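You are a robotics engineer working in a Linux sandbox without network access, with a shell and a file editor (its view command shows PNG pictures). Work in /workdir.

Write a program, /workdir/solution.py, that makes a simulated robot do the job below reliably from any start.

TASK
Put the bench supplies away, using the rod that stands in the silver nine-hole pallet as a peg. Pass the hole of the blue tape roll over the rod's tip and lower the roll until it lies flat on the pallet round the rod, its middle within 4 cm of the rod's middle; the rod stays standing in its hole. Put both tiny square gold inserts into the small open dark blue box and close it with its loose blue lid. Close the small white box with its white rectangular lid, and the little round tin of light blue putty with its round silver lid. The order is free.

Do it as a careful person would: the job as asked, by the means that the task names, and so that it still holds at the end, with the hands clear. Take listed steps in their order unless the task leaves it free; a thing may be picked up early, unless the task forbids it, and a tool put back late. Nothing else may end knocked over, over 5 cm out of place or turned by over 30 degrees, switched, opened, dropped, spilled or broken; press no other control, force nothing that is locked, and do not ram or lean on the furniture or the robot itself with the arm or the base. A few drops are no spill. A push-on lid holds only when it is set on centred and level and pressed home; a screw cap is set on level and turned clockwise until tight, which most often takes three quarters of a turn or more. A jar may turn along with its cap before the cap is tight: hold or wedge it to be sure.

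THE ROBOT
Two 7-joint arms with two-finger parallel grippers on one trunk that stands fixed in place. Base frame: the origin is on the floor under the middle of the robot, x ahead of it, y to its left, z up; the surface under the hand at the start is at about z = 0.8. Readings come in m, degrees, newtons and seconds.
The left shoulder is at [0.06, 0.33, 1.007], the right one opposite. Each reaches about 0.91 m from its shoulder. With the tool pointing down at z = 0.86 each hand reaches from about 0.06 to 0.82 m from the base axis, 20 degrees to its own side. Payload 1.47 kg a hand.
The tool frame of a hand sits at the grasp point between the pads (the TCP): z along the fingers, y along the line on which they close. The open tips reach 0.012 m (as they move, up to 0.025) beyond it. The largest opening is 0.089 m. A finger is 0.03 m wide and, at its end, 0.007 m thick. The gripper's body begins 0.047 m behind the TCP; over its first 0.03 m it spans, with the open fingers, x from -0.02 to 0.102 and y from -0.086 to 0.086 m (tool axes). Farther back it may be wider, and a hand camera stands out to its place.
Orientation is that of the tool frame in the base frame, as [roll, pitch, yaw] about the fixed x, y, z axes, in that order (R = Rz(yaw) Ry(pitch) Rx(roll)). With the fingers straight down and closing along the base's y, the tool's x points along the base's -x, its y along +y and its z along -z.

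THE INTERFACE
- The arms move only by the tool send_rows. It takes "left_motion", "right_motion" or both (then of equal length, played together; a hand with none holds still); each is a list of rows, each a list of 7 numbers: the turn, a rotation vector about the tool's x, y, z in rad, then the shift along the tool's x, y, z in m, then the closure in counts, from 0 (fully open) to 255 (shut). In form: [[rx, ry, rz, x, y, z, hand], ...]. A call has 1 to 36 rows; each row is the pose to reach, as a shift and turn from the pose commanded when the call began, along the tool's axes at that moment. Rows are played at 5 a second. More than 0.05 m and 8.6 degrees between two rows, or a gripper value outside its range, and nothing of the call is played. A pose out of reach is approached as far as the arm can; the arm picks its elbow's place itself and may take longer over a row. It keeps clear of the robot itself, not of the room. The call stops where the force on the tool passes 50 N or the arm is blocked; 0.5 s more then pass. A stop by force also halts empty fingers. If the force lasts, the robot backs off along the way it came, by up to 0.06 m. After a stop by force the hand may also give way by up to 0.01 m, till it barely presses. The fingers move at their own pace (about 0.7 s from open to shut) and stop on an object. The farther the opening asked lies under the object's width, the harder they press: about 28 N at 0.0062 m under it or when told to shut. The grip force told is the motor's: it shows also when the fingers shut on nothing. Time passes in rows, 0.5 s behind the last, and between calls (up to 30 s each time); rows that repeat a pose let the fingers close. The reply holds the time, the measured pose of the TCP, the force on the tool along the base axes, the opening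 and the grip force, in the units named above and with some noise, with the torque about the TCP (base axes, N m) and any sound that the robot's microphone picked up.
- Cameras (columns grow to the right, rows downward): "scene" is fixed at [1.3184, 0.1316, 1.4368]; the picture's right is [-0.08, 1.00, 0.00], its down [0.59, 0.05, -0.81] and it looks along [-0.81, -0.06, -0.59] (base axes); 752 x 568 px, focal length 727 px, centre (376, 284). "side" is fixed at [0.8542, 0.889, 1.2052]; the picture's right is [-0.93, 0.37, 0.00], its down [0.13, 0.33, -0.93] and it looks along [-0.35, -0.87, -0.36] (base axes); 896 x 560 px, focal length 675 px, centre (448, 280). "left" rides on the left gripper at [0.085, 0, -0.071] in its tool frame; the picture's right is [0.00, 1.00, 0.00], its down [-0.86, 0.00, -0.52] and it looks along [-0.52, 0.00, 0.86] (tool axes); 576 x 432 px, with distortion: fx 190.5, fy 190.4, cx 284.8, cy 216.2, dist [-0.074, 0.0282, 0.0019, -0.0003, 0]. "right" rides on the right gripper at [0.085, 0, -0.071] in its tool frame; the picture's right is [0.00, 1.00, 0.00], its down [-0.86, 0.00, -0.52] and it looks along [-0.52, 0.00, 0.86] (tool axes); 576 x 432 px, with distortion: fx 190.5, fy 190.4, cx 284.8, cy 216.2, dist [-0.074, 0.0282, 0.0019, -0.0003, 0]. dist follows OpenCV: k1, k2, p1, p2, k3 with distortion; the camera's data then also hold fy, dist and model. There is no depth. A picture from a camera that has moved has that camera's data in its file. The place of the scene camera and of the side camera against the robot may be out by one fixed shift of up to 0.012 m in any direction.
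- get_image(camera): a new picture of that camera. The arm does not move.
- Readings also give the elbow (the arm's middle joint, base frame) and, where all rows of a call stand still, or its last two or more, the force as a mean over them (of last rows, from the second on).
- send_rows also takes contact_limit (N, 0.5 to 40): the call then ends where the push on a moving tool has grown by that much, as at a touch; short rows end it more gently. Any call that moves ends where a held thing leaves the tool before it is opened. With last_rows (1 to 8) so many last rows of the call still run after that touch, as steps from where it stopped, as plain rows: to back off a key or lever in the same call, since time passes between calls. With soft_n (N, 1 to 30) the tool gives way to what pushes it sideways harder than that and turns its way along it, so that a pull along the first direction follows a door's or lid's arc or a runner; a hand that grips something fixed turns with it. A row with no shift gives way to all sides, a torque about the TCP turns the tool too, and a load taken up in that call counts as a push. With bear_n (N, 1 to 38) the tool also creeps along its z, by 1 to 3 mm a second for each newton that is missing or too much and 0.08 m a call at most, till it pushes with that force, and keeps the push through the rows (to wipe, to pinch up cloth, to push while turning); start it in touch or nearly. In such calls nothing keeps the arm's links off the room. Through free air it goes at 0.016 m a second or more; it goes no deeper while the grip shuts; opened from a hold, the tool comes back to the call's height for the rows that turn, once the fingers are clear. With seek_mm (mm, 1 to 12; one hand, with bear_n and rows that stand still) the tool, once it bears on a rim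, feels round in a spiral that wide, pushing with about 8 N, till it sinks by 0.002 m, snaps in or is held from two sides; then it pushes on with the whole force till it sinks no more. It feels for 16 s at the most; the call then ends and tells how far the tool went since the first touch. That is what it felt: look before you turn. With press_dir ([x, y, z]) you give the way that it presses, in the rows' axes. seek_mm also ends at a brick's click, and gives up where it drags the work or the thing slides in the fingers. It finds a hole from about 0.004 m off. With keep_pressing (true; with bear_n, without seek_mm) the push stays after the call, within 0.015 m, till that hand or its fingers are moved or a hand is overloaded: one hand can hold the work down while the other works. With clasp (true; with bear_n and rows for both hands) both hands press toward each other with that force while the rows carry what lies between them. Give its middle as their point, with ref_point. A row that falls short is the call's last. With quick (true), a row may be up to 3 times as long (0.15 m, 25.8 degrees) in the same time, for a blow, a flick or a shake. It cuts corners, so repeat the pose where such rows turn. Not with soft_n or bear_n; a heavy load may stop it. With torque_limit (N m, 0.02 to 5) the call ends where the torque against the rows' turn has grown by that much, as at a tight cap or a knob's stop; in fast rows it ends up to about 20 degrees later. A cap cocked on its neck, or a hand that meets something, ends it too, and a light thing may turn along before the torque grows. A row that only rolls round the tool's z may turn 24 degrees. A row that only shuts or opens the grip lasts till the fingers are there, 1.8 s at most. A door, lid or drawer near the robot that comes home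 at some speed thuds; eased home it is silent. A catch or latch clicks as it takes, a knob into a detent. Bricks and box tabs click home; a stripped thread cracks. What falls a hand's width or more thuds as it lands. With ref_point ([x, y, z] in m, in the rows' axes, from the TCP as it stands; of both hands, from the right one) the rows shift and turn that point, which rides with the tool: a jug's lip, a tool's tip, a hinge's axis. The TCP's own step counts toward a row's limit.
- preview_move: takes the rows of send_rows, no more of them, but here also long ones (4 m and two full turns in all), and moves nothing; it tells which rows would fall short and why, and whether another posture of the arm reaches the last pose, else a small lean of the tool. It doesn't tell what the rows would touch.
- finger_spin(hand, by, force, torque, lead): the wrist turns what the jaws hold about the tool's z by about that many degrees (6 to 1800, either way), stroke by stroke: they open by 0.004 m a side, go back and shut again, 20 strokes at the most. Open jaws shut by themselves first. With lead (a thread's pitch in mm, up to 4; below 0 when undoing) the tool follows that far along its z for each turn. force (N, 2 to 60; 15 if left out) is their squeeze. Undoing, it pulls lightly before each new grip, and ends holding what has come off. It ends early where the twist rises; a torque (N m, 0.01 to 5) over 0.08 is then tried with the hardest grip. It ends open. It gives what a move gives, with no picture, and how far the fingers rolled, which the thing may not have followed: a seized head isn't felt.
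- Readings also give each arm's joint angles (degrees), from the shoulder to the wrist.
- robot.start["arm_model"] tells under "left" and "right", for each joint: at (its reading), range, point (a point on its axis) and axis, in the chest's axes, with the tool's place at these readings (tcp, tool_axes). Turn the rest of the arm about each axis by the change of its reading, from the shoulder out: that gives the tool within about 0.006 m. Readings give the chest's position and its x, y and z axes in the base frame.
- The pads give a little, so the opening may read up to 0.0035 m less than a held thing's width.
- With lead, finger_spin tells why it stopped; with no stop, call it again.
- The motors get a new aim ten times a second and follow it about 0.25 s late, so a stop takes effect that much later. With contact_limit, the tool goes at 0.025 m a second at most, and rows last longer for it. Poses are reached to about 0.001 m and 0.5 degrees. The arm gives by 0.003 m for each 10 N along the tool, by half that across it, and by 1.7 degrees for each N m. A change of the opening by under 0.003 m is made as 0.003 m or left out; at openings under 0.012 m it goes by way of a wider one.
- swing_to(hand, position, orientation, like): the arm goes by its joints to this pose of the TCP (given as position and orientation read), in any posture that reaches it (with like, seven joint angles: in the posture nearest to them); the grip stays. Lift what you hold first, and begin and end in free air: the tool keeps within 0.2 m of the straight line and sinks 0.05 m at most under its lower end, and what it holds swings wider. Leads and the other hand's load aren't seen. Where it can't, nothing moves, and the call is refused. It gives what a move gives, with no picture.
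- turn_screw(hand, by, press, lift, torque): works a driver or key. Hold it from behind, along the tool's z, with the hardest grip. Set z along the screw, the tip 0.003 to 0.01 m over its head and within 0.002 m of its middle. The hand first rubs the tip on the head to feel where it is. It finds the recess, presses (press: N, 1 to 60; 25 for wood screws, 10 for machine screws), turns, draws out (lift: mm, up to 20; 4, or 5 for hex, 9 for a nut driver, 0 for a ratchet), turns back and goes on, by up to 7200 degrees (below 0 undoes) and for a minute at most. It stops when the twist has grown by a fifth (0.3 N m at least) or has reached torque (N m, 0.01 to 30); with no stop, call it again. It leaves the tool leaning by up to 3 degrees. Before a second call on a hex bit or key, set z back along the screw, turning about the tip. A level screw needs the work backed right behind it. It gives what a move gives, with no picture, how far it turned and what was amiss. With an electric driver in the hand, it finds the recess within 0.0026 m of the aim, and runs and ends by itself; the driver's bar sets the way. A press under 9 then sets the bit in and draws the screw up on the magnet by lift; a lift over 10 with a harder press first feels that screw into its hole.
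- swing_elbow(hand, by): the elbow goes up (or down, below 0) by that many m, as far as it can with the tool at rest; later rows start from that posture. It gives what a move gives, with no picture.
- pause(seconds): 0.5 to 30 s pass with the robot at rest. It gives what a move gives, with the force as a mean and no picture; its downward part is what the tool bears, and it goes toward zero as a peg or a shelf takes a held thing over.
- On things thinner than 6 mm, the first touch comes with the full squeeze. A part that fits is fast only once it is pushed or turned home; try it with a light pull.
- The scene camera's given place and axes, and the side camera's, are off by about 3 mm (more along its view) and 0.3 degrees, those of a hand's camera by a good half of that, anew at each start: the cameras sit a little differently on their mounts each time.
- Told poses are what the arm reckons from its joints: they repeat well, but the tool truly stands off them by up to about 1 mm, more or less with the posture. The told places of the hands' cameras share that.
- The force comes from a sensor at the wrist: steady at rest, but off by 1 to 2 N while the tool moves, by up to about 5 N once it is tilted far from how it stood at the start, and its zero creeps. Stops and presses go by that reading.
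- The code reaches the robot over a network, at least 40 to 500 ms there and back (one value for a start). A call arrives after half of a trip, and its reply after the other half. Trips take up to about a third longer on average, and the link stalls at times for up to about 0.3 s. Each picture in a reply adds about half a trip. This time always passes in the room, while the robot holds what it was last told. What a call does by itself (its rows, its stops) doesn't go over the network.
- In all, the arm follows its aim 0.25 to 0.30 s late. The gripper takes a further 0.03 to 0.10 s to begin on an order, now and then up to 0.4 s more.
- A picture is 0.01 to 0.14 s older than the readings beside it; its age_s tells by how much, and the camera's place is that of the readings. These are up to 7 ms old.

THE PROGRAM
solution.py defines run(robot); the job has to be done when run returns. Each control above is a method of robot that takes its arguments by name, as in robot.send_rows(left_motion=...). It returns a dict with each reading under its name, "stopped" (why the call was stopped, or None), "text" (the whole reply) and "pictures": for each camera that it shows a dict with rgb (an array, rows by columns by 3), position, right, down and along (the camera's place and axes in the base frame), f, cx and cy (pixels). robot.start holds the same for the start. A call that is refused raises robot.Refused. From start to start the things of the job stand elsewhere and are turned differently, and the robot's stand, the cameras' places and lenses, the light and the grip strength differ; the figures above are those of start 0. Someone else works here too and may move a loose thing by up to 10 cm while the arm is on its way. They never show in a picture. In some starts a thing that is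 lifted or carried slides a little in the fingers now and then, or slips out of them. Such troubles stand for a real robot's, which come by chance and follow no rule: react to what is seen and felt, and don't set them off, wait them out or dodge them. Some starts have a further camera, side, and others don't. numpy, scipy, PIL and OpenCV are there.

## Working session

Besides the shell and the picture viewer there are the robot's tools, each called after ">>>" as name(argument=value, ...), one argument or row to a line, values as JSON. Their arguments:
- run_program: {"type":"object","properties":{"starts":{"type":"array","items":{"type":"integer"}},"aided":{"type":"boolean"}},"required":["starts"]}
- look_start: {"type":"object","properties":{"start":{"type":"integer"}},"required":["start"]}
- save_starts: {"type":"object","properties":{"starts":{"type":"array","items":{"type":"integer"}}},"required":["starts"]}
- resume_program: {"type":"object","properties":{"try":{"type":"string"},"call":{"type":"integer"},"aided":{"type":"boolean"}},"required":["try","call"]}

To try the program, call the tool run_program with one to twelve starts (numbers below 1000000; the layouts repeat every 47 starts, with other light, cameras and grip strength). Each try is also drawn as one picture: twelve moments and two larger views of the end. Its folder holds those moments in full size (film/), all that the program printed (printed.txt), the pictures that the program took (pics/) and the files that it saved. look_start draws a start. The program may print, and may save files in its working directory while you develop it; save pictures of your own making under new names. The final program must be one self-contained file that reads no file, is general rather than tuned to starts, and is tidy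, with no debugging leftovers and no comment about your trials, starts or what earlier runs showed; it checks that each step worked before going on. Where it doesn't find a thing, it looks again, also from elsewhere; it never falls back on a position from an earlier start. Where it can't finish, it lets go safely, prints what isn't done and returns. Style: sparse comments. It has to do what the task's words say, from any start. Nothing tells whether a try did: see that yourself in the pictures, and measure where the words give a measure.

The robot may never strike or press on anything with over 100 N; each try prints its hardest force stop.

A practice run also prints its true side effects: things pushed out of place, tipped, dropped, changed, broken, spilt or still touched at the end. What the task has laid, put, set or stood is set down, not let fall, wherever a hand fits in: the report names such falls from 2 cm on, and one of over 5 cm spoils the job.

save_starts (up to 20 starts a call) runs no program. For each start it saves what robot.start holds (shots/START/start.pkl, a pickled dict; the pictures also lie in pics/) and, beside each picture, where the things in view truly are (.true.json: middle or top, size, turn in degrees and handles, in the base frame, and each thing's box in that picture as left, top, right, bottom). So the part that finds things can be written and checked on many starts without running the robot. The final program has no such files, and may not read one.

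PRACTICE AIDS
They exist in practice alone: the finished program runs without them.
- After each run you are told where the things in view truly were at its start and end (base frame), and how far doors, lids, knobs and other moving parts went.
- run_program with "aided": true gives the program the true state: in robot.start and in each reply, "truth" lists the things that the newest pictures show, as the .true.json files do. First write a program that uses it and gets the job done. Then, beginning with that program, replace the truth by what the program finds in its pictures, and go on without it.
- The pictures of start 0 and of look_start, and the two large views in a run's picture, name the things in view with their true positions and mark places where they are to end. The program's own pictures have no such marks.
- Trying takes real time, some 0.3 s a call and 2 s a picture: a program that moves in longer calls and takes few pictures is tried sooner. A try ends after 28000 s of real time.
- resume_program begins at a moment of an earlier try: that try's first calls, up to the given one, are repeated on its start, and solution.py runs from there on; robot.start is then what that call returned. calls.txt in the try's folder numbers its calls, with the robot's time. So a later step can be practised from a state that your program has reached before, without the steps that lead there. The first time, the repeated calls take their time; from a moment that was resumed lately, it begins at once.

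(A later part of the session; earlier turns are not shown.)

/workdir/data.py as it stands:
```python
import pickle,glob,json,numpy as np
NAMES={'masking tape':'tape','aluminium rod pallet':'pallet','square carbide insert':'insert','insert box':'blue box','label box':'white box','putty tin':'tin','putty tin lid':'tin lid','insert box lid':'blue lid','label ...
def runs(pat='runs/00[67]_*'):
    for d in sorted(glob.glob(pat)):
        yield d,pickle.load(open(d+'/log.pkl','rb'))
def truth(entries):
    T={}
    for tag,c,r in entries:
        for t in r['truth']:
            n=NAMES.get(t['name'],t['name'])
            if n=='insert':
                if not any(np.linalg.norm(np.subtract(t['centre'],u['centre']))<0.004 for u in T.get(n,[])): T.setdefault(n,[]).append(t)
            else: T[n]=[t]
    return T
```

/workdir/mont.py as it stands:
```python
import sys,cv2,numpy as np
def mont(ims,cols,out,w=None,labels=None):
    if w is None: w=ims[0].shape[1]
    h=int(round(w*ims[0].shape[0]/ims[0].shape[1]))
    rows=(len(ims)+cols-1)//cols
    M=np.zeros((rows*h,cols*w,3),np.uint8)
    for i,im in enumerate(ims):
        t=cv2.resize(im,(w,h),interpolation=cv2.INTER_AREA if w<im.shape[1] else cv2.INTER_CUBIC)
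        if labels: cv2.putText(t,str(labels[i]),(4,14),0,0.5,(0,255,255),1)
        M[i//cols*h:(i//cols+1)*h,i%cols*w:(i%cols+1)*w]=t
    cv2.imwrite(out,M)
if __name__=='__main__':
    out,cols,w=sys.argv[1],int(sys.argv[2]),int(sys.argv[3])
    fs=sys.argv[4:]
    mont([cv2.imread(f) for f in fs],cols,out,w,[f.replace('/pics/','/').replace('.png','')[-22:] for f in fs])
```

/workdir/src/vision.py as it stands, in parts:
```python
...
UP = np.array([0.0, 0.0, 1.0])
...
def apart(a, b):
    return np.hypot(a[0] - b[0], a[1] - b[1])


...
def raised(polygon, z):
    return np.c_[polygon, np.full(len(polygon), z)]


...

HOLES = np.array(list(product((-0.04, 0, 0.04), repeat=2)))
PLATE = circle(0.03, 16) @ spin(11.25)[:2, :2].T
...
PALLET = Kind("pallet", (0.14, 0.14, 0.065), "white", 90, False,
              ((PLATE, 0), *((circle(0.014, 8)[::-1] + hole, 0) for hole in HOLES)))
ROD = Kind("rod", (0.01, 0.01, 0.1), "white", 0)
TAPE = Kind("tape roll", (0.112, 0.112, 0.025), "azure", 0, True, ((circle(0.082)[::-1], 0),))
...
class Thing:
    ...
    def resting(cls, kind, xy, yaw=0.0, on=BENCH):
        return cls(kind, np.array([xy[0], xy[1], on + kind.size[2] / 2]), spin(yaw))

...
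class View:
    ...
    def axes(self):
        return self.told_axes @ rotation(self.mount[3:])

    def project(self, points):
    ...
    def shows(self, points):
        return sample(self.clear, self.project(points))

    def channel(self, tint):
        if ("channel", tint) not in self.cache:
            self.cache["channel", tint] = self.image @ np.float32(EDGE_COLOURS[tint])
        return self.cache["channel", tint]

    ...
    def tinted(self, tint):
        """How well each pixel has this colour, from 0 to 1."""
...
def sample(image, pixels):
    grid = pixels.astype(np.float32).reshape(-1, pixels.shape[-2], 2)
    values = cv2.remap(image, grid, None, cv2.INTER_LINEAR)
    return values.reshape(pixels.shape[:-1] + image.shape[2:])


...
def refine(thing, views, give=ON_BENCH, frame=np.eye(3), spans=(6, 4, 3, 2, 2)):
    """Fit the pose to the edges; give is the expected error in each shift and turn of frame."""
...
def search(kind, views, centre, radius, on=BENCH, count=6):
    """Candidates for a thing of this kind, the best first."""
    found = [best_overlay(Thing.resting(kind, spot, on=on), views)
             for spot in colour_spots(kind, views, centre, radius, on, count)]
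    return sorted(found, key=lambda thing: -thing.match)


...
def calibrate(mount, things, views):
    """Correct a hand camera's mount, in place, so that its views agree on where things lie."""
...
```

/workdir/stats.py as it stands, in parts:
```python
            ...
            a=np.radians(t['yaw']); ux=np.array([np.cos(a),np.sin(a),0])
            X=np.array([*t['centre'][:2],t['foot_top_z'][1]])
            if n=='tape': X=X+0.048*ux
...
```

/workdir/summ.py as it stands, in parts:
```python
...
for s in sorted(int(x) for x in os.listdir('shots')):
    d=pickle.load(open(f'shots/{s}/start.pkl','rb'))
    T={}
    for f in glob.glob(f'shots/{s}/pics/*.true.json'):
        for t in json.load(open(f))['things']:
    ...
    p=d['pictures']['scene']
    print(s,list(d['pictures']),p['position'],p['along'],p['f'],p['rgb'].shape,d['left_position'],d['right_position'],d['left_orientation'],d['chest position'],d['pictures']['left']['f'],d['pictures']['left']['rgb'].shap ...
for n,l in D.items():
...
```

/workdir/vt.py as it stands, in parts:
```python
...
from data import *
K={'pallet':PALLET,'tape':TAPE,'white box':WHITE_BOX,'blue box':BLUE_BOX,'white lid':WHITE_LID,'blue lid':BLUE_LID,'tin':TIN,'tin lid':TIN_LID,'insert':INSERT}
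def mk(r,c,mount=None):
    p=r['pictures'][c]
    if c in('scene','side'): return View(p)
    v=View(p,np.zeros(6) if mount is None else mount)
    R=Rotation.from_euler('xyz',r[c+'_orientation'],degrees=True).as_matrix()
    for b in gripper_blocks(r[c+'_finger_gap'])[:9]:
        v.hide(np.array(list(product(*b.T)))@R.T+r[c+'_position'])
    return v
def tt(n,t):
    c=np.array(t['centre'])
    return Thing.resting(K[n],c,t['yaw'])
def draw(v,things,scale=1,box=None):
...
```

View /workdir/v/a.png

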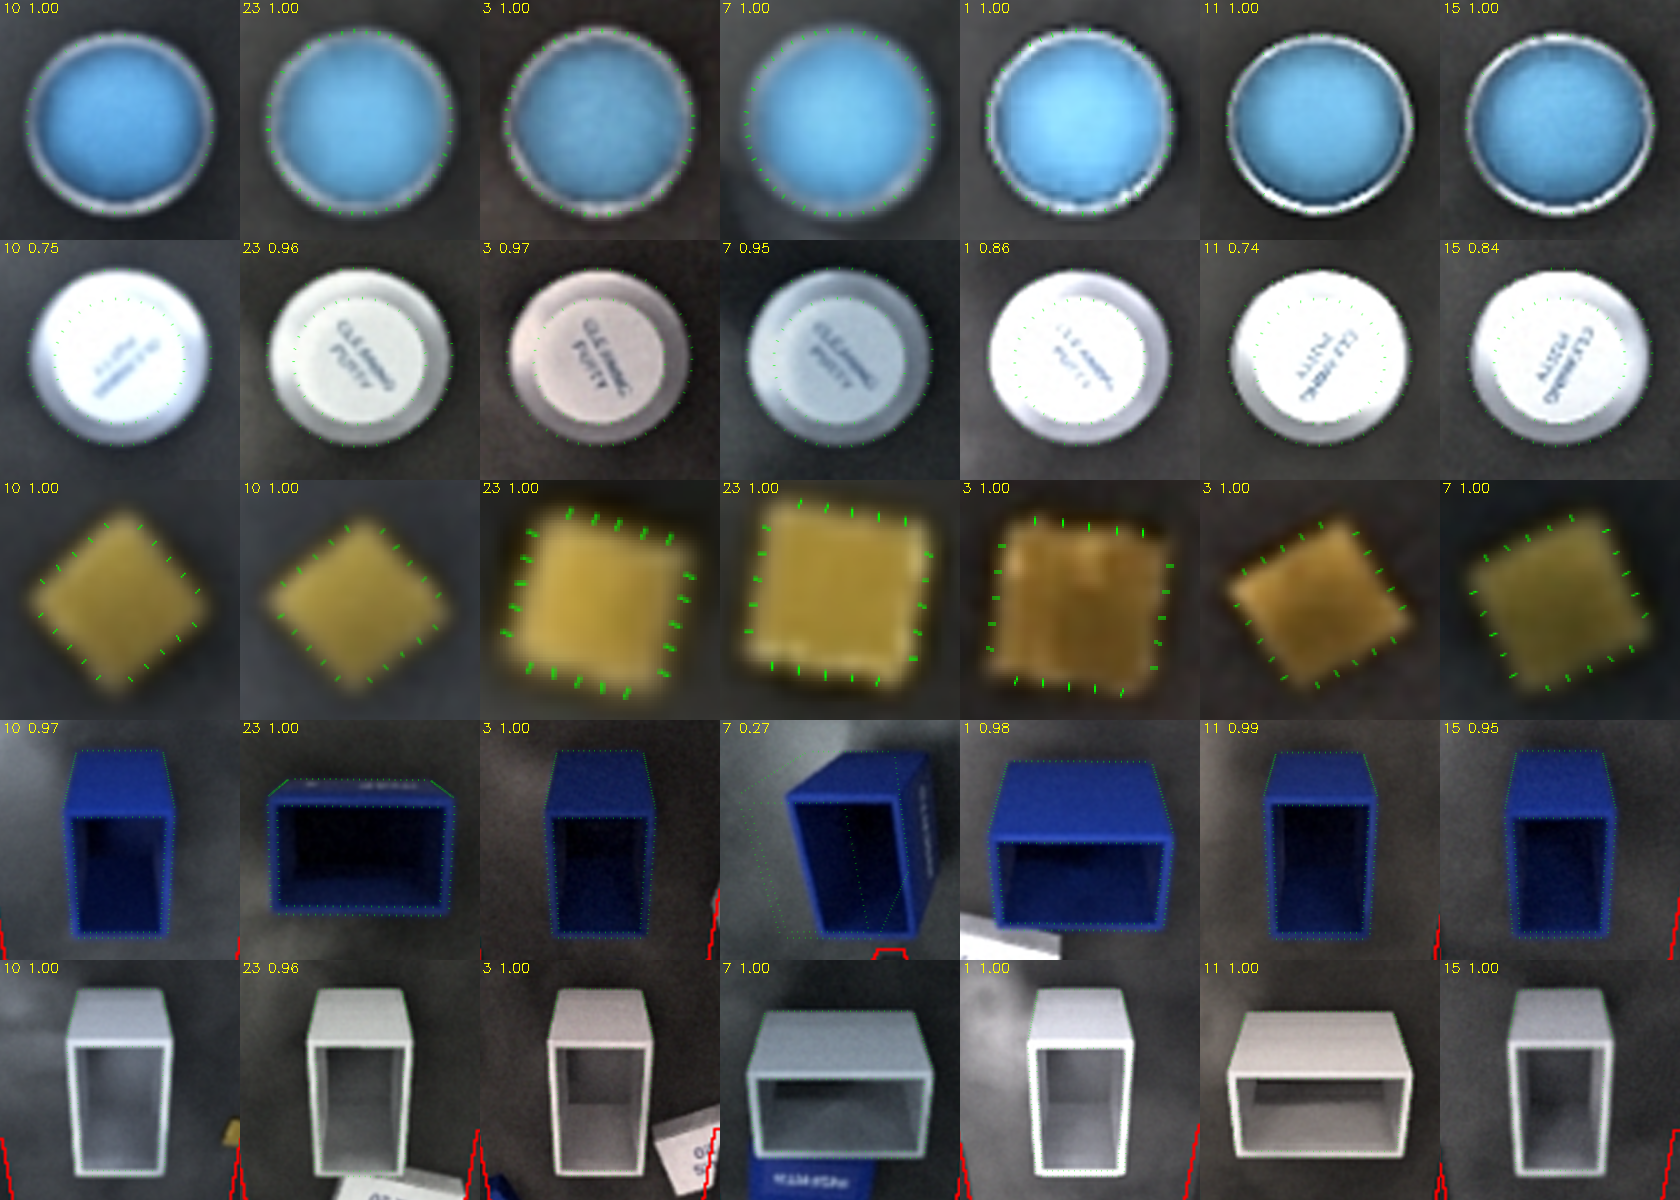

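```bash
cd /workdir && cat > lay.py <<'E'
from vt import *
def layout(s):
    T={}
    for f in glob.glob(f'shots/{s}/pics/*.true.json'):
        j=json.load(open(f)); j=j if isinstance(j,list) else j.get('things',j)
        for t in j:
            n=NAMES.get(t['name'],t['name'])
            if 'centre' not in t: continue
            if not any(np.linalg.norm(np.subtract(t['centre'],u['centre']))<0.004 for u in T.get(n,[])): T.setdefault(n,[]).append(t)
    return T
if __name__=='__main__':
    other={}
    for s in range(31):
        T=layout(s); out=[]
        for a,b in (('tape','rod'),('insert','blue box'),('blue lid','blue box'),('white lid','white box'),('tin lid','tin')):
            for t in T.get(a,[]):
                P=[t['centre'],T[b][0]['centre']]
                o=[(max(apart(p,(0.06,0.33*k)) for p in P),min(apart(p,(0.3,-0.33*k)) for p in P),'LR'[k<0]) for k in(1,-1)]
                o=min(o); out.append('%s%2.0f/%2.0f'%(o[2],o[0]*100,o[1]*100))
        st=pickle.load(open(f'shots/{s}/start.pkl','rb'))
        print(s,*out,np.round(st['left_position'],2),np.round(st['right_position'],2))
        for n in T:
            if n not in K and n!='rod':
                t=T[n][0]
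                d=min((apart(t['centre'],u['centre']),m) for m in K if m!='pallet' for u in T.get(m,[]))
                other.setdefault(n,[t['size'],t.get('foot_top_z'),[]])[2].append((round(d[0],2),d[1]))
    for n,v in other.items(): print(n,v[0],v[1],[(float(a),b) for a,b in sorted(v[2])[:3]])
E
python3 lay.py
```

```text
0 R74/50 L63/69 L77/69 L57/68 L55/56 L53/44 [0.34 0.31 1.11] [ 0.46 -0.    1.07]
1 L68/18 L67/52 L54/50 L47/52 L63/51 R52/32 [0.41 0.22 1.1 ] [ 0.39 -0.07  1.1 ]Traceback (most recent call last):
  File "/workdir/lay.py", line 17, in <module>
    P=[t['centre'],T[b][0]['centre']]
                   ~^^^
KeyError: 'rod'
```

```bash
cd /workdir && cat >> src/vision.py <<'E'


def rod_in(pallet, hole):
    place = pallet.middle + pallet.axes[:, :2] @ hole
    return Thing.resting(ROD, place, on=pallet.top - 0.021)


def rod_contrast(rod, views):
    """How clearly the views show two upright edges where the rod would stand."""
    line = rod.middle + np.outer(np.linspace(-0.02, 0.045, 30), UP)
    total, weight = 0, 1
    for view in views:
        across = np.cross(rod.middle - view.eye, UP)
        across /= np.linalg.norm(across)
        band = line + np.linspace(-0.009, 0.009, 19)[:, None, None] * across
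        profile = np.log(sample(view.channel("white"), view.project(band)) + 0.3)
        steps = abs(ndimage.uniform_filter1d(profile[2:] - profile[:-2], 7, axis=1))
        both = np.minimum(steps[:7].max(0), steps[-7:].max(0))
        shown = view.shows(line) * min(np.linalg.norm(np.ptp(view.project(line), axis=0)), 40)
        total, weight = total + shown @ np.minimum(both, 0.25), weight + shown.sum()
    return total / weight / 0.25
E
cat > t5.py <<'E'
from vt import *
for d,L in runs():
    S=[x for x in L if x[0] in('parked','survey')]
    T=truth(L[:1]+S); V=[mk(r,c) for _,c,r in S]
    p=search(PALLET,V,(0.55,-0.1),0.7)[0]; H=[v for v in V if v.on_hand]
    p=refine(p,H)
    C=[mk(r,c) for t,c,r in L if 'pallet' in t]
    o=[]
    for W in (H,C,V+C):
        sc=sorted([(rod_contrast(rod_in(p,h),W),apart(rod_in(p,h).middle,T['rod'][0]['centre'])) for h in HOLES])[::-1]
        o.append('%.2f/%.2f %.0fmm'%(sc[0][0],sc[1][0],sc[0][1]*1000))
    print(d[9:],'match %.2f close %.2f'%(p.match,refine(p,C).match),*o,sep=' | ')
E
python3 t5.py
```

```text
start10 | match 0.56 close 0.74 | 0.84/0.38 5mm | 0.99/0.97 84mm | 0.59/0.28 5mm
start23 | match 0.55 close 0.72 | 0.97/0.40 5mm | 1.00/0.80 5mm | 0.88/0.52 5mm
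start3 | match 0.51 close 0.71 | 0.93/0.45 5mm | 0.92/0.81 5mm | 0.55/0.29 5mm
start7 | match 0.53 close 0.65 | 0.98/0.73 5mm | 0.91/0.59 5mm | 0.70/0.38 5mm
start1 | match 0.59 close 0.73 | 1.00/0.56 3mm | 0.93/0.88 3mm | 0.75/0.48 3mm
start11 | match 0.55 close 0.74 | 1.00/0.75 2mm | 0.95/0.88 2mm | 0.81/0.44 2mm
start15 | match 0.62 close 0.75 | 1.00/0.49 1mm | 1.00/1.00 1mm | 0.87/0.42 1mm
start17 | match 0.50 close 0.76 | 1.00/0.56 2mm | 1.00/0.98 90mm | 0.96/0.36 2mm
start18 | match 0.62 close 0.74 | 1.00/0.40 5mm | 0.78/0.65 5mm | 0.77/0.37 5mm
start2 | match 0.64 close 0.70 | 0.96/0.33 7mm | 0.98/0.88 45mm | 0.73/0.29 7mm
start26 | match 0.63 close 0.75 | 0.90/0.42 5mm | 0.99/0.96 85mm | 0.70/0.39 5mm
start30 | match 0.48 close 0.75 | 1.00/0.44 4mm | 1.00/0.93 94mm | 0.91/0.41 4mm
start5 | match 0.57 close 0.71 | 0.84/0.52 3mm | 0.99/0.92 92mm | 0.91/0.49 3mm
start9 | match 0.61 close 0.78 | 0.71/0.40 5mm | 1.00/0.99 5mm | 0.74/0.37 5mm
```

```bash
cd /workdir && sed -i "s/('tape','rod')/('tape','pallet')/; s/P=\[t\['centre'\],T\[b\]\[0\]\['centre'\]\]/P=[t['centre'],T.get(b,[t])[0]['centre']]/" lay.py && python3 lay.py; cat > t6.py <<'E'
from vt import *
from mont import mont
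ims=[]
for d,L in list(runs())[:8]:
    for hand in ('left','right'):
        S=[x for x in L if x[1]==hand]
        if not any('pallet' in x[0] for x in S): continue
        T=truth(L[:1]+S); mount=np.zeros(6); V=[mk(r,c,mount) for _,c,r in S]
        calibrate(mount,[tt(n,t) for n in K for t in T[n] if n!='pallet'],V)
        v=[v for v,x in zip(V,S) if 'pallet' in x[0]][0]
        p=refine(search(PALLET,V,(0.55,-0.1),0.7)[0],[v]); rod=min((rod_in(p,h) for h in HOLES),key=lambda r:apart(r.middle,T['rod'][0]['centre']))
        print(d,T['rod'][0],np.round((T['rod'][0]['centre']-p.middle)@p.axes,4))
        b=int(np.ptp(v.project(p.corners),axis=0).max()*1.1)
        ims.append(cv2.resize(draw(v,[p,rod],3,b),(420,420),interpolation=cv2.INTER_AREA))
mont(ims,4,'v/a.png',420)
E
python3 t6.py
```

```text
0 R74/50 L63/69 L77/69 L57/68 L55/56 L53/44 [0.34 0.31 1.11] [ 0.46 -0.    1.07]
1 L72/14 L67/52 L54/50 L47/52 L63/51 R52/32 [0.41 0.22 1.1 ] [ 0.39 -0.07  1.1 ]
2 R81/52 L72/54 R71/41 L62/54 R62/26 R53/37 [0.4  0.22 1.06] [ 0.37 -0.12  1.09]
3 L63/27 L52/74 L64/74 L41/74 L37/63 [0.35 0.49 1.17] [ 0.45 -0.43  1.17]
runs/006_start10 {'name': 'carbide rod blank', 'centre': [0.198, -0.67, 0.894], 'size': [0.01, 0.01, 0.1], 'yaw': -15.0, 'tilt': 0, 'foot_top_z': [0.844, 0.944]} [-0.0401  0.0436  0.06  ]
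runs/006_start23 {'name': 'carbide rod blank', 'centre': [0.767, -0.027, 0.894], 'size': [0.01, 0.01, 0.1], 'yaw': 91.0, 'tilt': 0, 'foot_top_z': [0.844, 0.944]} [ 0.042  -0.0416  0.0601]
runs/006_start3 {'name': 'carbide rod blank', 'centre': [0.434, -0.107, 0.894], 'size': [0.01, 0.01, 0.1], 'yaw': -78.0, 'tilt': 0, 'foot_top_z': [0.844, 0.944]} [-0.043   0.0439  0.0596]
runs/006_start7 {'name': 'carbide rod blank', 'centre': [0.552, -0.216, 0.894], 'size': [0.01, 0.01, 0.1], 'yaw': -165.0, 'tilt': 0, 'foot_top_z': [0.844, 0.944]} [0.0425 0.0414 0.0602]
runs/007_start1 {'name': 'carbide rod blank', 'centre': [0.448, -0.23, 0.894], 'size': [0.01, 0.01, 0.1], 'yaw': -155.0, 'tilt': 0, 'foot_top_z': [0.844, 0.944]} [0.0433 0.0421 0.06  ]
runs/007_start11 {'name': 'carbide rod blank', 'centre': [0.696, -0.278, 0.894], 'size': [0.01, 0.01, 0.1], 'yaw': -85.0, 'tilt': 0, 'foot_top_z': [0.844, 0.944]} [-0.0425  0.0426  0.0602]
runs/007_start15 {'name': 'carbide rod blank', 'centre': [0.693, -0.383, 0.894], 'size': [0.01, 0.01, 0.1], 'yaw': -61.0, 'tilt': 0, 'foot_top_z': [0.844, 0.944]} [-0.0425  0.0412  0.0602]
runs/007_start17 {'name': 'carbide rod blank', 'centre': [0.657, -0.226, 0.894], 'size': [0.01, 0.01, 0.1], 'yaw': 0.0, 'tilt': 0, 'foot_top_z': [0.844, 0.944]} [-0.0413 -0.0417  0.0602]Traceback (most recent call last):
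  File "/workdir/lay.py", line 26, in <module>
    other.setdefault(n,[t['size'],t.get('foot_top_z'),[]])[2].append((round(d[0],2),d[1]))
                        ~^^^^^^^^
KeyError: 'size'
```

View /workdir/v/a.png

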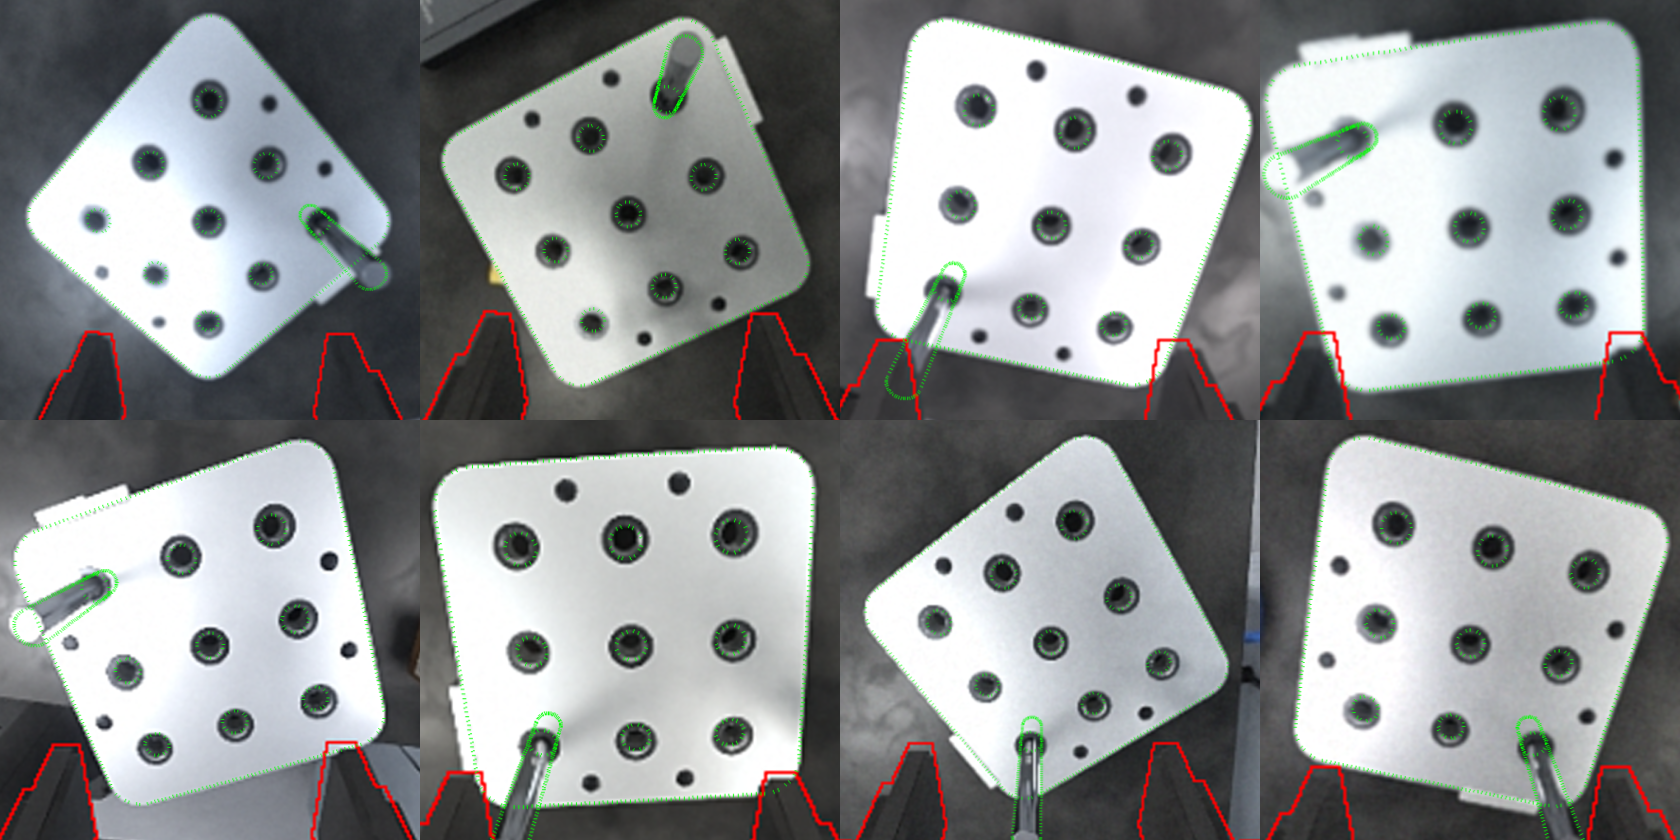

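```bash
cd /workdir && sed -i "s/product((-0.04, 0, 0.04)/product((-0.042, 0, 0.042)/; s/circle(0.014, 8)/circle(0.017, 8)/; s/np.minimum(both, 0.25)/np.minimum(both, 0.5)/; s|total / weight / 0.25|total / weight / 0.5|" src/vision.py && python3 t5.py; sed -i "s/if 'centre' not in t: continue/if 'centre' not in t or 'size' not in t: continue/; s/,np.round(st\['left_position'\],2),np.round(st\['right_position'\],2)//" lay.py && python3 lay.py
```

```text
start10 | match 0.60 close 0.72 | 0.65/0.23 3mm | 0.95/0.85 87mm | 0.54/0.15 3mm
start23 | match 0.59 close 0.80 | 0.98/0.21 2mm | 0.95/0.66 2mm | 0.85/0.36 2mm
start3 | match 0.56 close 0.73 | 0.65/0.32 2mm | 0.93/0.81 96mm | 0.40/0.18 2mm
start7 | match 0.62 close 0.60 | 0.87/0.59 3mm | 0.76/0.70 3mm | 0.73/0.29 3mm
start1 | match 0.65 close 0.73 | 0.92/0.43 3mm | 0.84/0.80 82mm | 0.69/0.42 3mm
start11 | match 0.52 close 0.79 | 0.99/0.70 3mm | 0.99/0.81 91mm | 0.72/0.45 3mm
start15 | match 0.60 close 0.82 | 0.97/0.38 3mm | 1.00/0.89 116mm | 0.73/0.25 3mm
start17 | match 0.58 close 0.85 | 0.91/0.36 1mm | 0.99/0.80 93mm | 0.73/0.25 1mm
start18 | match 0.61 close 0.78 | 0.84/0.27 3mm | 0.74/0.68 3mm | 0.68/0.26 3mm
start2 | match 0.65 close 0.77 | 0.83/0.19 5mm | 0.98/0.83 45mm | 0.64/0.17 5mm
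start26 | match 0.58 close 0.77 | 0.81/0.24 3mm | 0.99/0.90 87mm | 0.48/0.26 3mm
start30 | match 0.50 close 0.76 | 0.92/0.28 2mm | 1.00/0.71 95mm | 0.81/0.27 2mm
start5 | match 0.60 close 0.79 | 0.61/0.31 2mm | 0.99/0.70 94mm | 0.71/0.25 2mm
start9 | match 0.59 close 0.82 | 0.66/0.22 3mm | 1.00/0.82 120mm | 0.73/0.21 3mm
0 R74/50 L63/69 L77/69 L57/68 L55/56 L53/44
1 L72/14 L67/52 L54/50 L47/52 L63/51 R52/32
2 R81/52 L72/54 R71/41 L62/54 R62/26 R53/37
3 L63/27 L52/74 L64/74 L41/74 L37/63
4 R71/69 L73/65 L68/68 L53/59 L52/46 L62/34
5 R72/55 L54/56 L52/56 L48/56 L64/54
6 R62/57 L78/55 L74/55 L62/55 L65/45 R81/41
7 R65/45 L73/65 L59/46 L59/61 L42/49 R50/34
8 R64/55 L66/67 L59/63 L40/56 L62/43 L52/31
9 L60/36 L70/72 L56/52 L56/71 L45/37 L51/28
10 R47/80 R71/65 R55/65 R51/52 R62/57 R38/65
11 R68/59 L74/61 L66/61 L66/52 L52/39 R49/43
12 R71/45 L69/59 L62/59 L56/59 L53/49 R54/34
13 R63/64 L60/46 L74/59 L60/52 L67/39 R48/42
14 R81/52 L79/69 L60/52 L48/62 L56/49 L66/37
15 R69/53 L77/66 L68/66 L61/47 L54/35 R44/48
16 R76/50 L75/76 L72/68 L63/63 L62/51 L51/38
17 R69/50 L72/58 L79/64 L72/59 L58/47 L80/35
18 R75/54 L52/55 L56/51 L52/44 R61/39 L62/20
19 R69/50 L72/64 L66/73 L60/59 L56/46 R55/36
20 R63/57 L67/70 L67/42 L67/62 L55/50
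21 R73/54 L64/48 L65/48 L52/48 L57/46 R48/37
22 R72/39 L70/64 L48/64 L48/64 L57/52 R52/31
23 R75/53 L72/61 L80/76 L72/63 L50/50 R54/36
24 R61/44 L68/68 L75/58 L68/63 L50/50 R51/33
25 L66/30 L57/63 L63/63 L57/63 L55/57 L49/40
26 R63/66 L58/61 L52/46 L45/56 R58/25 R43/37
27 R63/42 L55/60 L67/60 L55/60 L52/58 L52/45
28 R65/43 L48/64 L68/68 L48/68 L41/56 L63/43
29 R71/57 L58/39 L72/44 L58/44 L48/42 L56/30
30 R53/88 R59/70 R71/70 R51/52 R56/58 R34/66
felt oiling block [0.05, 0.034, 0.024] [0.8, 0.824] [(0.08, 'blue lid'), (0.08, 'blue lid'), (0.12, 'blue lid')]
ruby tipped master pin [0.01, 0.01, 0.088] [0.808, 0.896] [(0.23, 'tin'), (0.24, 'tape'), (0.24, 'tin')]
master pin stand [0.04, 0.04, 0.04] [0.8, 0.84] [(0.23, 'tin'), (0.24, 'tape'), (0.29, 'tin lid')]
rubber stamp [0.062, 0.03, 0.078] [0.8, 0.878] [(0.23, 'blue lid'), (0.23, 'blue lid'), (0.26, 'white box')]
bench brush [0.2, 0.03, 0.045] [0.8, 0.845] [(0.21, 'blue box'), (0.23, 'blue box'), (0.23, 'insert')]
steel setting block [0.062, 0.15, 0.022] [0.8, 0.822] [(0.13, 'tape'), (0.15, 'tin')]
```

```bash
cd /workdir && cat > t7.py <<'E'
from vt import *
import time
R={}
def fill(t,v):
    f=t.kind.footprint*(0.87 if t.kind is TAPE else 0.95 if t.kind.hollow else 0.6)
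    p=raised(np.r_[f,(f+np.roll(f,1,0))/2],t.kind.size[2]/2)@t.axes.T+t.middle; s=v.shows(p)
    return sample(v.tinted(t.kind.tint),v.project(p))@s/(s.sum()+1e-6)
for d,L in runs():
    for hand in ('left','right'):
        S=[x for x in L if x[1]==hand]
        if len(S)<3: continue
        T=truth(L[:1]+S); mount=np.zeros(6); V=[mk(r,c,mount) for _,c,r in S]
        calibrate(mount,[tt(n,t) for n in K for t in T[n] if n!='pallet'],V)
        for x,v in zip(S,V):
            T=truth(L[:1]+L[:[id(y) for y in L].index(id(x))+1])
            for n,k in K.items():
                F=[refine(f,[v]) for f in search(k,[v],v.eye,0.22)]
                for t in T[n]:
                    if apart(t['centre'],v.eye)<0.2 and v.shows(tt(n,t).corners).mean()>0.9:
                        g=max([f for f in F if apart(f.middle,t['centre'])<0.008],key=lambda f:f.match,default=None)
                        R.setdefault((n,1),[]).append((g.match if g else 0,fill(g,v) if g else 0,d[14:],x[0]))
                for f in F:
                    if min(apart(f.middle,t['centre']) for t in T[n])>0.012 and v.shows(f.corners).mean()>0.7:
                        o=min((apart(f.middle,t['centre']),m) for m in T for t in T[m] if 'centre' in t)
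                        R.setdefault((n,0),[]).append((f.match,fill(f,v),d[14:],o[1][:10]+'%.0f'%(o[0]*1000)))
pickle.dump(R,open('v/R.pkl','wb'))
for n in K:
    a=np.array([x[:2] for x in R[n,1]])
    print(n,len(a),'match',np.percentile(a[:,0],[0,3,10,50]).round(2),'fill',np.percentile(a[a[:,0]>0,1],[0,3,10,50]).round(2))
    print('    false',*['%.2f/%.2f %s %s;'%x for x in sorted(R.get((n,0),[]))[::-1][:7]])
E
time python3 t7.py
```

```text
pallet 22 match [0.   0.   0.73 0.76] fill [0. 0. 0. 0.]
    false 0.40/0.18 15 pallet38; 0.35/0.00 17 rod41; 0.31/0.00 5 pallet37; 0.27/0.08 9 pallet43; 0.23/0.11 5 tin lid196; 0.23/0.23 5 rod213; 0.19/0.02 3 white box24;
tape 52 match [0.   0.95 0.96 1.  ] fill [0.99 1.   1.   1.  ]
    false 0.22/0.03 7 blue box33; 0.17/0.01 10 blue box38; 0.17/0.02 3 blue lid36; 0.16/0.63 11 wiping clo44; 0.16/0.04 18 blue box31; 0.15/0.04 2 blue box32; 0.15/0.01 15 blue box34;
white box 65 match [0.   0.7  0.89 1.  ] fill [0.89 0.96 0.98 0.99]
    false 0.66/0.08 18 tin lid76; 0.56/0.41 26 steel sett39; 0.53/0.38 26 white lid2; 0.50/0.57 17 white box16; 0.50/0.58 23 white lid6; 0.49/0.51 30 white lid2; 0.48/0.33 3 white lid7;
blue box 61 match [0.   0.82 0.84 0.97] fill [0.59 0.62 0.65 0.87]
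    false 0.58/0.00 2 white box4; 0.56/0.48 3 blue lid3; 0.53/0.40 2 blue lid4; 0.48/0.39 5 blue lid5; 0.46/0.46 7 blue lid5; 0.46/0.21 9 blue lid2; 0.45/0.20 3 blue lid5;
white lid 65 match [0.76 0.81 0.92 1.  ] fill [1. 1. 1. 1.]
    false 1.00/0.15 18 white box26; 1.00/0.07 18 white box12; 1.00/0.24 26 white box14; 0.99/0.14 23 white box21; 0.99/0.24 2 white box17; 0.97/0.10 10 white box22; 0.96/0.25 30 white box15;
blue lid 48 match [0.64 0.95 0.99 1.  ] fill [0.68 0.77 0.79 0.84]
    false 1.00/1.00 3 blue box13; 1.00/1.00 18 blue box19; 0.99/1.00 1 blue box23; 0.99/1.00 26 blue box12; 0.98/1.00 5 blue box24; 0.98/1.00 30 blue box21; 0.98/1.00 1 blue box17;
tin 64 match [0.97 1.   1.   1.  ] fill [0.9  0.96 1.   1.  ]
    false 0.42/0.06 15 tape45; 0.36/0.04 1 tape46; 0.35/0.05 30 reset butt110; 0.33/0.05 9 tape44; 0.33/0.04 18 tape44; 0.32/0.08 7 tape50; 0.32/0.08 10 tape41;
tin lid 54 match [0.69 0.72 0.78 0.91] fill [1. 1. 1. 1.]
    false 0.75/0.00 3 tin3; 0.70/0.00 1 tin5; 0.64/0.00 18 tin5; 0.53/0.62 30 white box9; 0.52/0.08 10 tin10; 0.49/0.72 3 white lid18; 0.48/0.42 15 white box9;
insert 142 match [0. 1. 1. 1.] fill [0.  0.1 0.7 1. ]
    false 0.77/0.05 3 felt oilin24; 0.77/0.05 3 felt oilin24; 0.76/0.04 3 felt oilin25; 0.75/0.00 2 pallet69; 0.75/0.28 30 rod25; 0.74/0.00 7 pallet75; 0.71/0.06 23 felt oilin25;
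real	3m14.375s
user	3m22.869s
sys	0m0.666s
```

```bash
cd /workdir && df -h . | tail -1; ls runs/007_start1 runs/007_start1/pics | head -20; head -c 600 runs/007_start1/calls.txt; python3 - <<'E'
import pickle
st=pickle.load(open('shots/0/start.pkl','rb'))
print(list(st)); print({k:(type(v).__name__, v if k!='rgb' else v.shape) for k,v in st['pictures']['left'].items()})
for j in st['arm_model']['left']['joints'] if 'joints' in st['arm_model']['left'] else st['arm_model']['left'].items(): print(j)
E
grep -rh "fall short" runs/*/printed.txt | head -3 | cut -c1-500
```

```text
/dev/vda        252G  2.1G   80G   3% /
runs/007_start1:
calls.txt
film
film.png
log.pkl
pics
printed.txt
solution.py

runs/007_start1/pics:
000_left.json
000_left.png
000_right.json
000_right.png
000_scene.json
000_scene.png
000_side.json
000_side.png
009_scene.json
009_scene.png
1 2.1 s send_rows
2 6.6 s send_rows
3 7.7 s swing_elbow
4 9.5 s send_rows
5 13.9 s send_rows
6 15.1 s swing_elbow
7 15.4 s get_image
8 15.9 s get_image
9 17.8 s send_rows
10 18.1 s get_image
11 20.9 s send_rows
12 21.2 s get_image
13 23.9 s send_rows
14 24.3 s get_image
15 26.4 s send_rows
16 26.7 s get_image
17 28.1 s send_rows
18 29.5 s send_rows
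19 31.9 s send_rows
20 32.3 s get_image
21 34.6 s send_rows
22 34.9 s get_image
23 37.7 s send_rows
24 38.0 s get_image
25 40.9 s send_rows
26 41.3 s get_image
27 44.2 s send_rows
28 45.8 s send_rows
29 46.1 s get_image
30 48.5 s send_rows
31 50.7 s['stopped', 'text', 'time_s', 'left_position', 'left_orientation', 'left_wrist_force', 'left_torque', 'left_finger_gap', 'left_finger_force', 'left_joint angles', 'left_elbow', 'right_position', 'right_orientation', 'right_wrist_force', 'right_torque', 'right_finger_gap', 'right_finger_force', 'right_joint angles', 'right_elbow', 'chest position', 'chest axes', 'pictures', 'arm_model']
{'position': ('ndarray', array([0.2557, 0.3134, 1.1785])), 'right': ('ndarray', array([-2.9e-03,  1.0e+00, -6.0e-04])), 'down': ('ndarray', array([0.8564, 0.0028, 0.5163])), 'along': ('ndarray', array([ 0.5163,  0.001 , -0.8564])), 'f': ('float', 190.5), 'cx': ('float', 284.8), 'cy': ('float', 216.2), 'fy': ('float', 190.4), 'dist': ('ndarray', array([-0.074 ,  0.0282,  0.0019, -0.0003,  0.    ])), 'model': ('str', 'radial'), 'age_s': ('float', 0.024), 'rgb': ('ndarray', (432, 576, 3))}
('at', [80.6, -60.72, -37.65, 122.87, -34.11, 108.37, -131.91])
('range', [[-175.0, 175.0], [-116.0, 118.0], [-175.0, 175.0], [-3.0, 181.0], [-175.0, 175.0], [-95.0, 178.0], [-175.0, 175.0]])
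('point', [[0.06, 0.33, 0.0], [0.06, 0.33, 0.0], [0.0183, 0.5821, 0.1433], [0.0532, 0.5673, 0.1796], [0.29, 0.3703, 0.3482], [0.29, 0.3703, 0.3482], [0.3408, 0.3139, 0.2512]])
('axis', [[0.0, 0.0, -1.0], [0.9866, 0.1633, 0.0], [0.1425, -0.8605, -0.4891], [0.7324, 0.424, -0.5327], [-0.6365, 0.7041, -0.3146], [0.7419, 0.6705, -0.0005], [0.0007, -0.0001, 1.0]])
('slides', [False, False, False, False, False, False, False])
('tcp', [0.3407, 0.3139, 0.1014])
('tool_axes', [[-1.0, -0.0034, 0.0007], [-0.0034, 1.0, 0.0001], [-0.0007, 0.0001, -1.0]])
{'stopped': None, 'text': 'left hand would fall short: row 2 (row 2: the arm is stretched; short by 0.164 m and 0.0 degrees; no clear posture reaches the last pose from here)', 'left hand would fall short': 'row 2 (row 2: the arm is stretched; short by 0.164 m and 0.0 degrees; no clear posture reaches the last pose from here)', 'truth': [{'name': 'masking tape', 'centre': [0.782, -0.158, 0.812], 'size': [0.112, 0.112, 0.025], 'yaw': -160.0, 'tilt': 0, 'foot_top_z': [0.8, 0.825]}, {'name': 'alumi
left hand would fall short: row 3, 4, 5, 6 (row 3: joint 2, 7 at its end (1 is at the shoulder); short by 0.001 m and 31.0 degrees; another posture of the arm reaches the last pose)
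```

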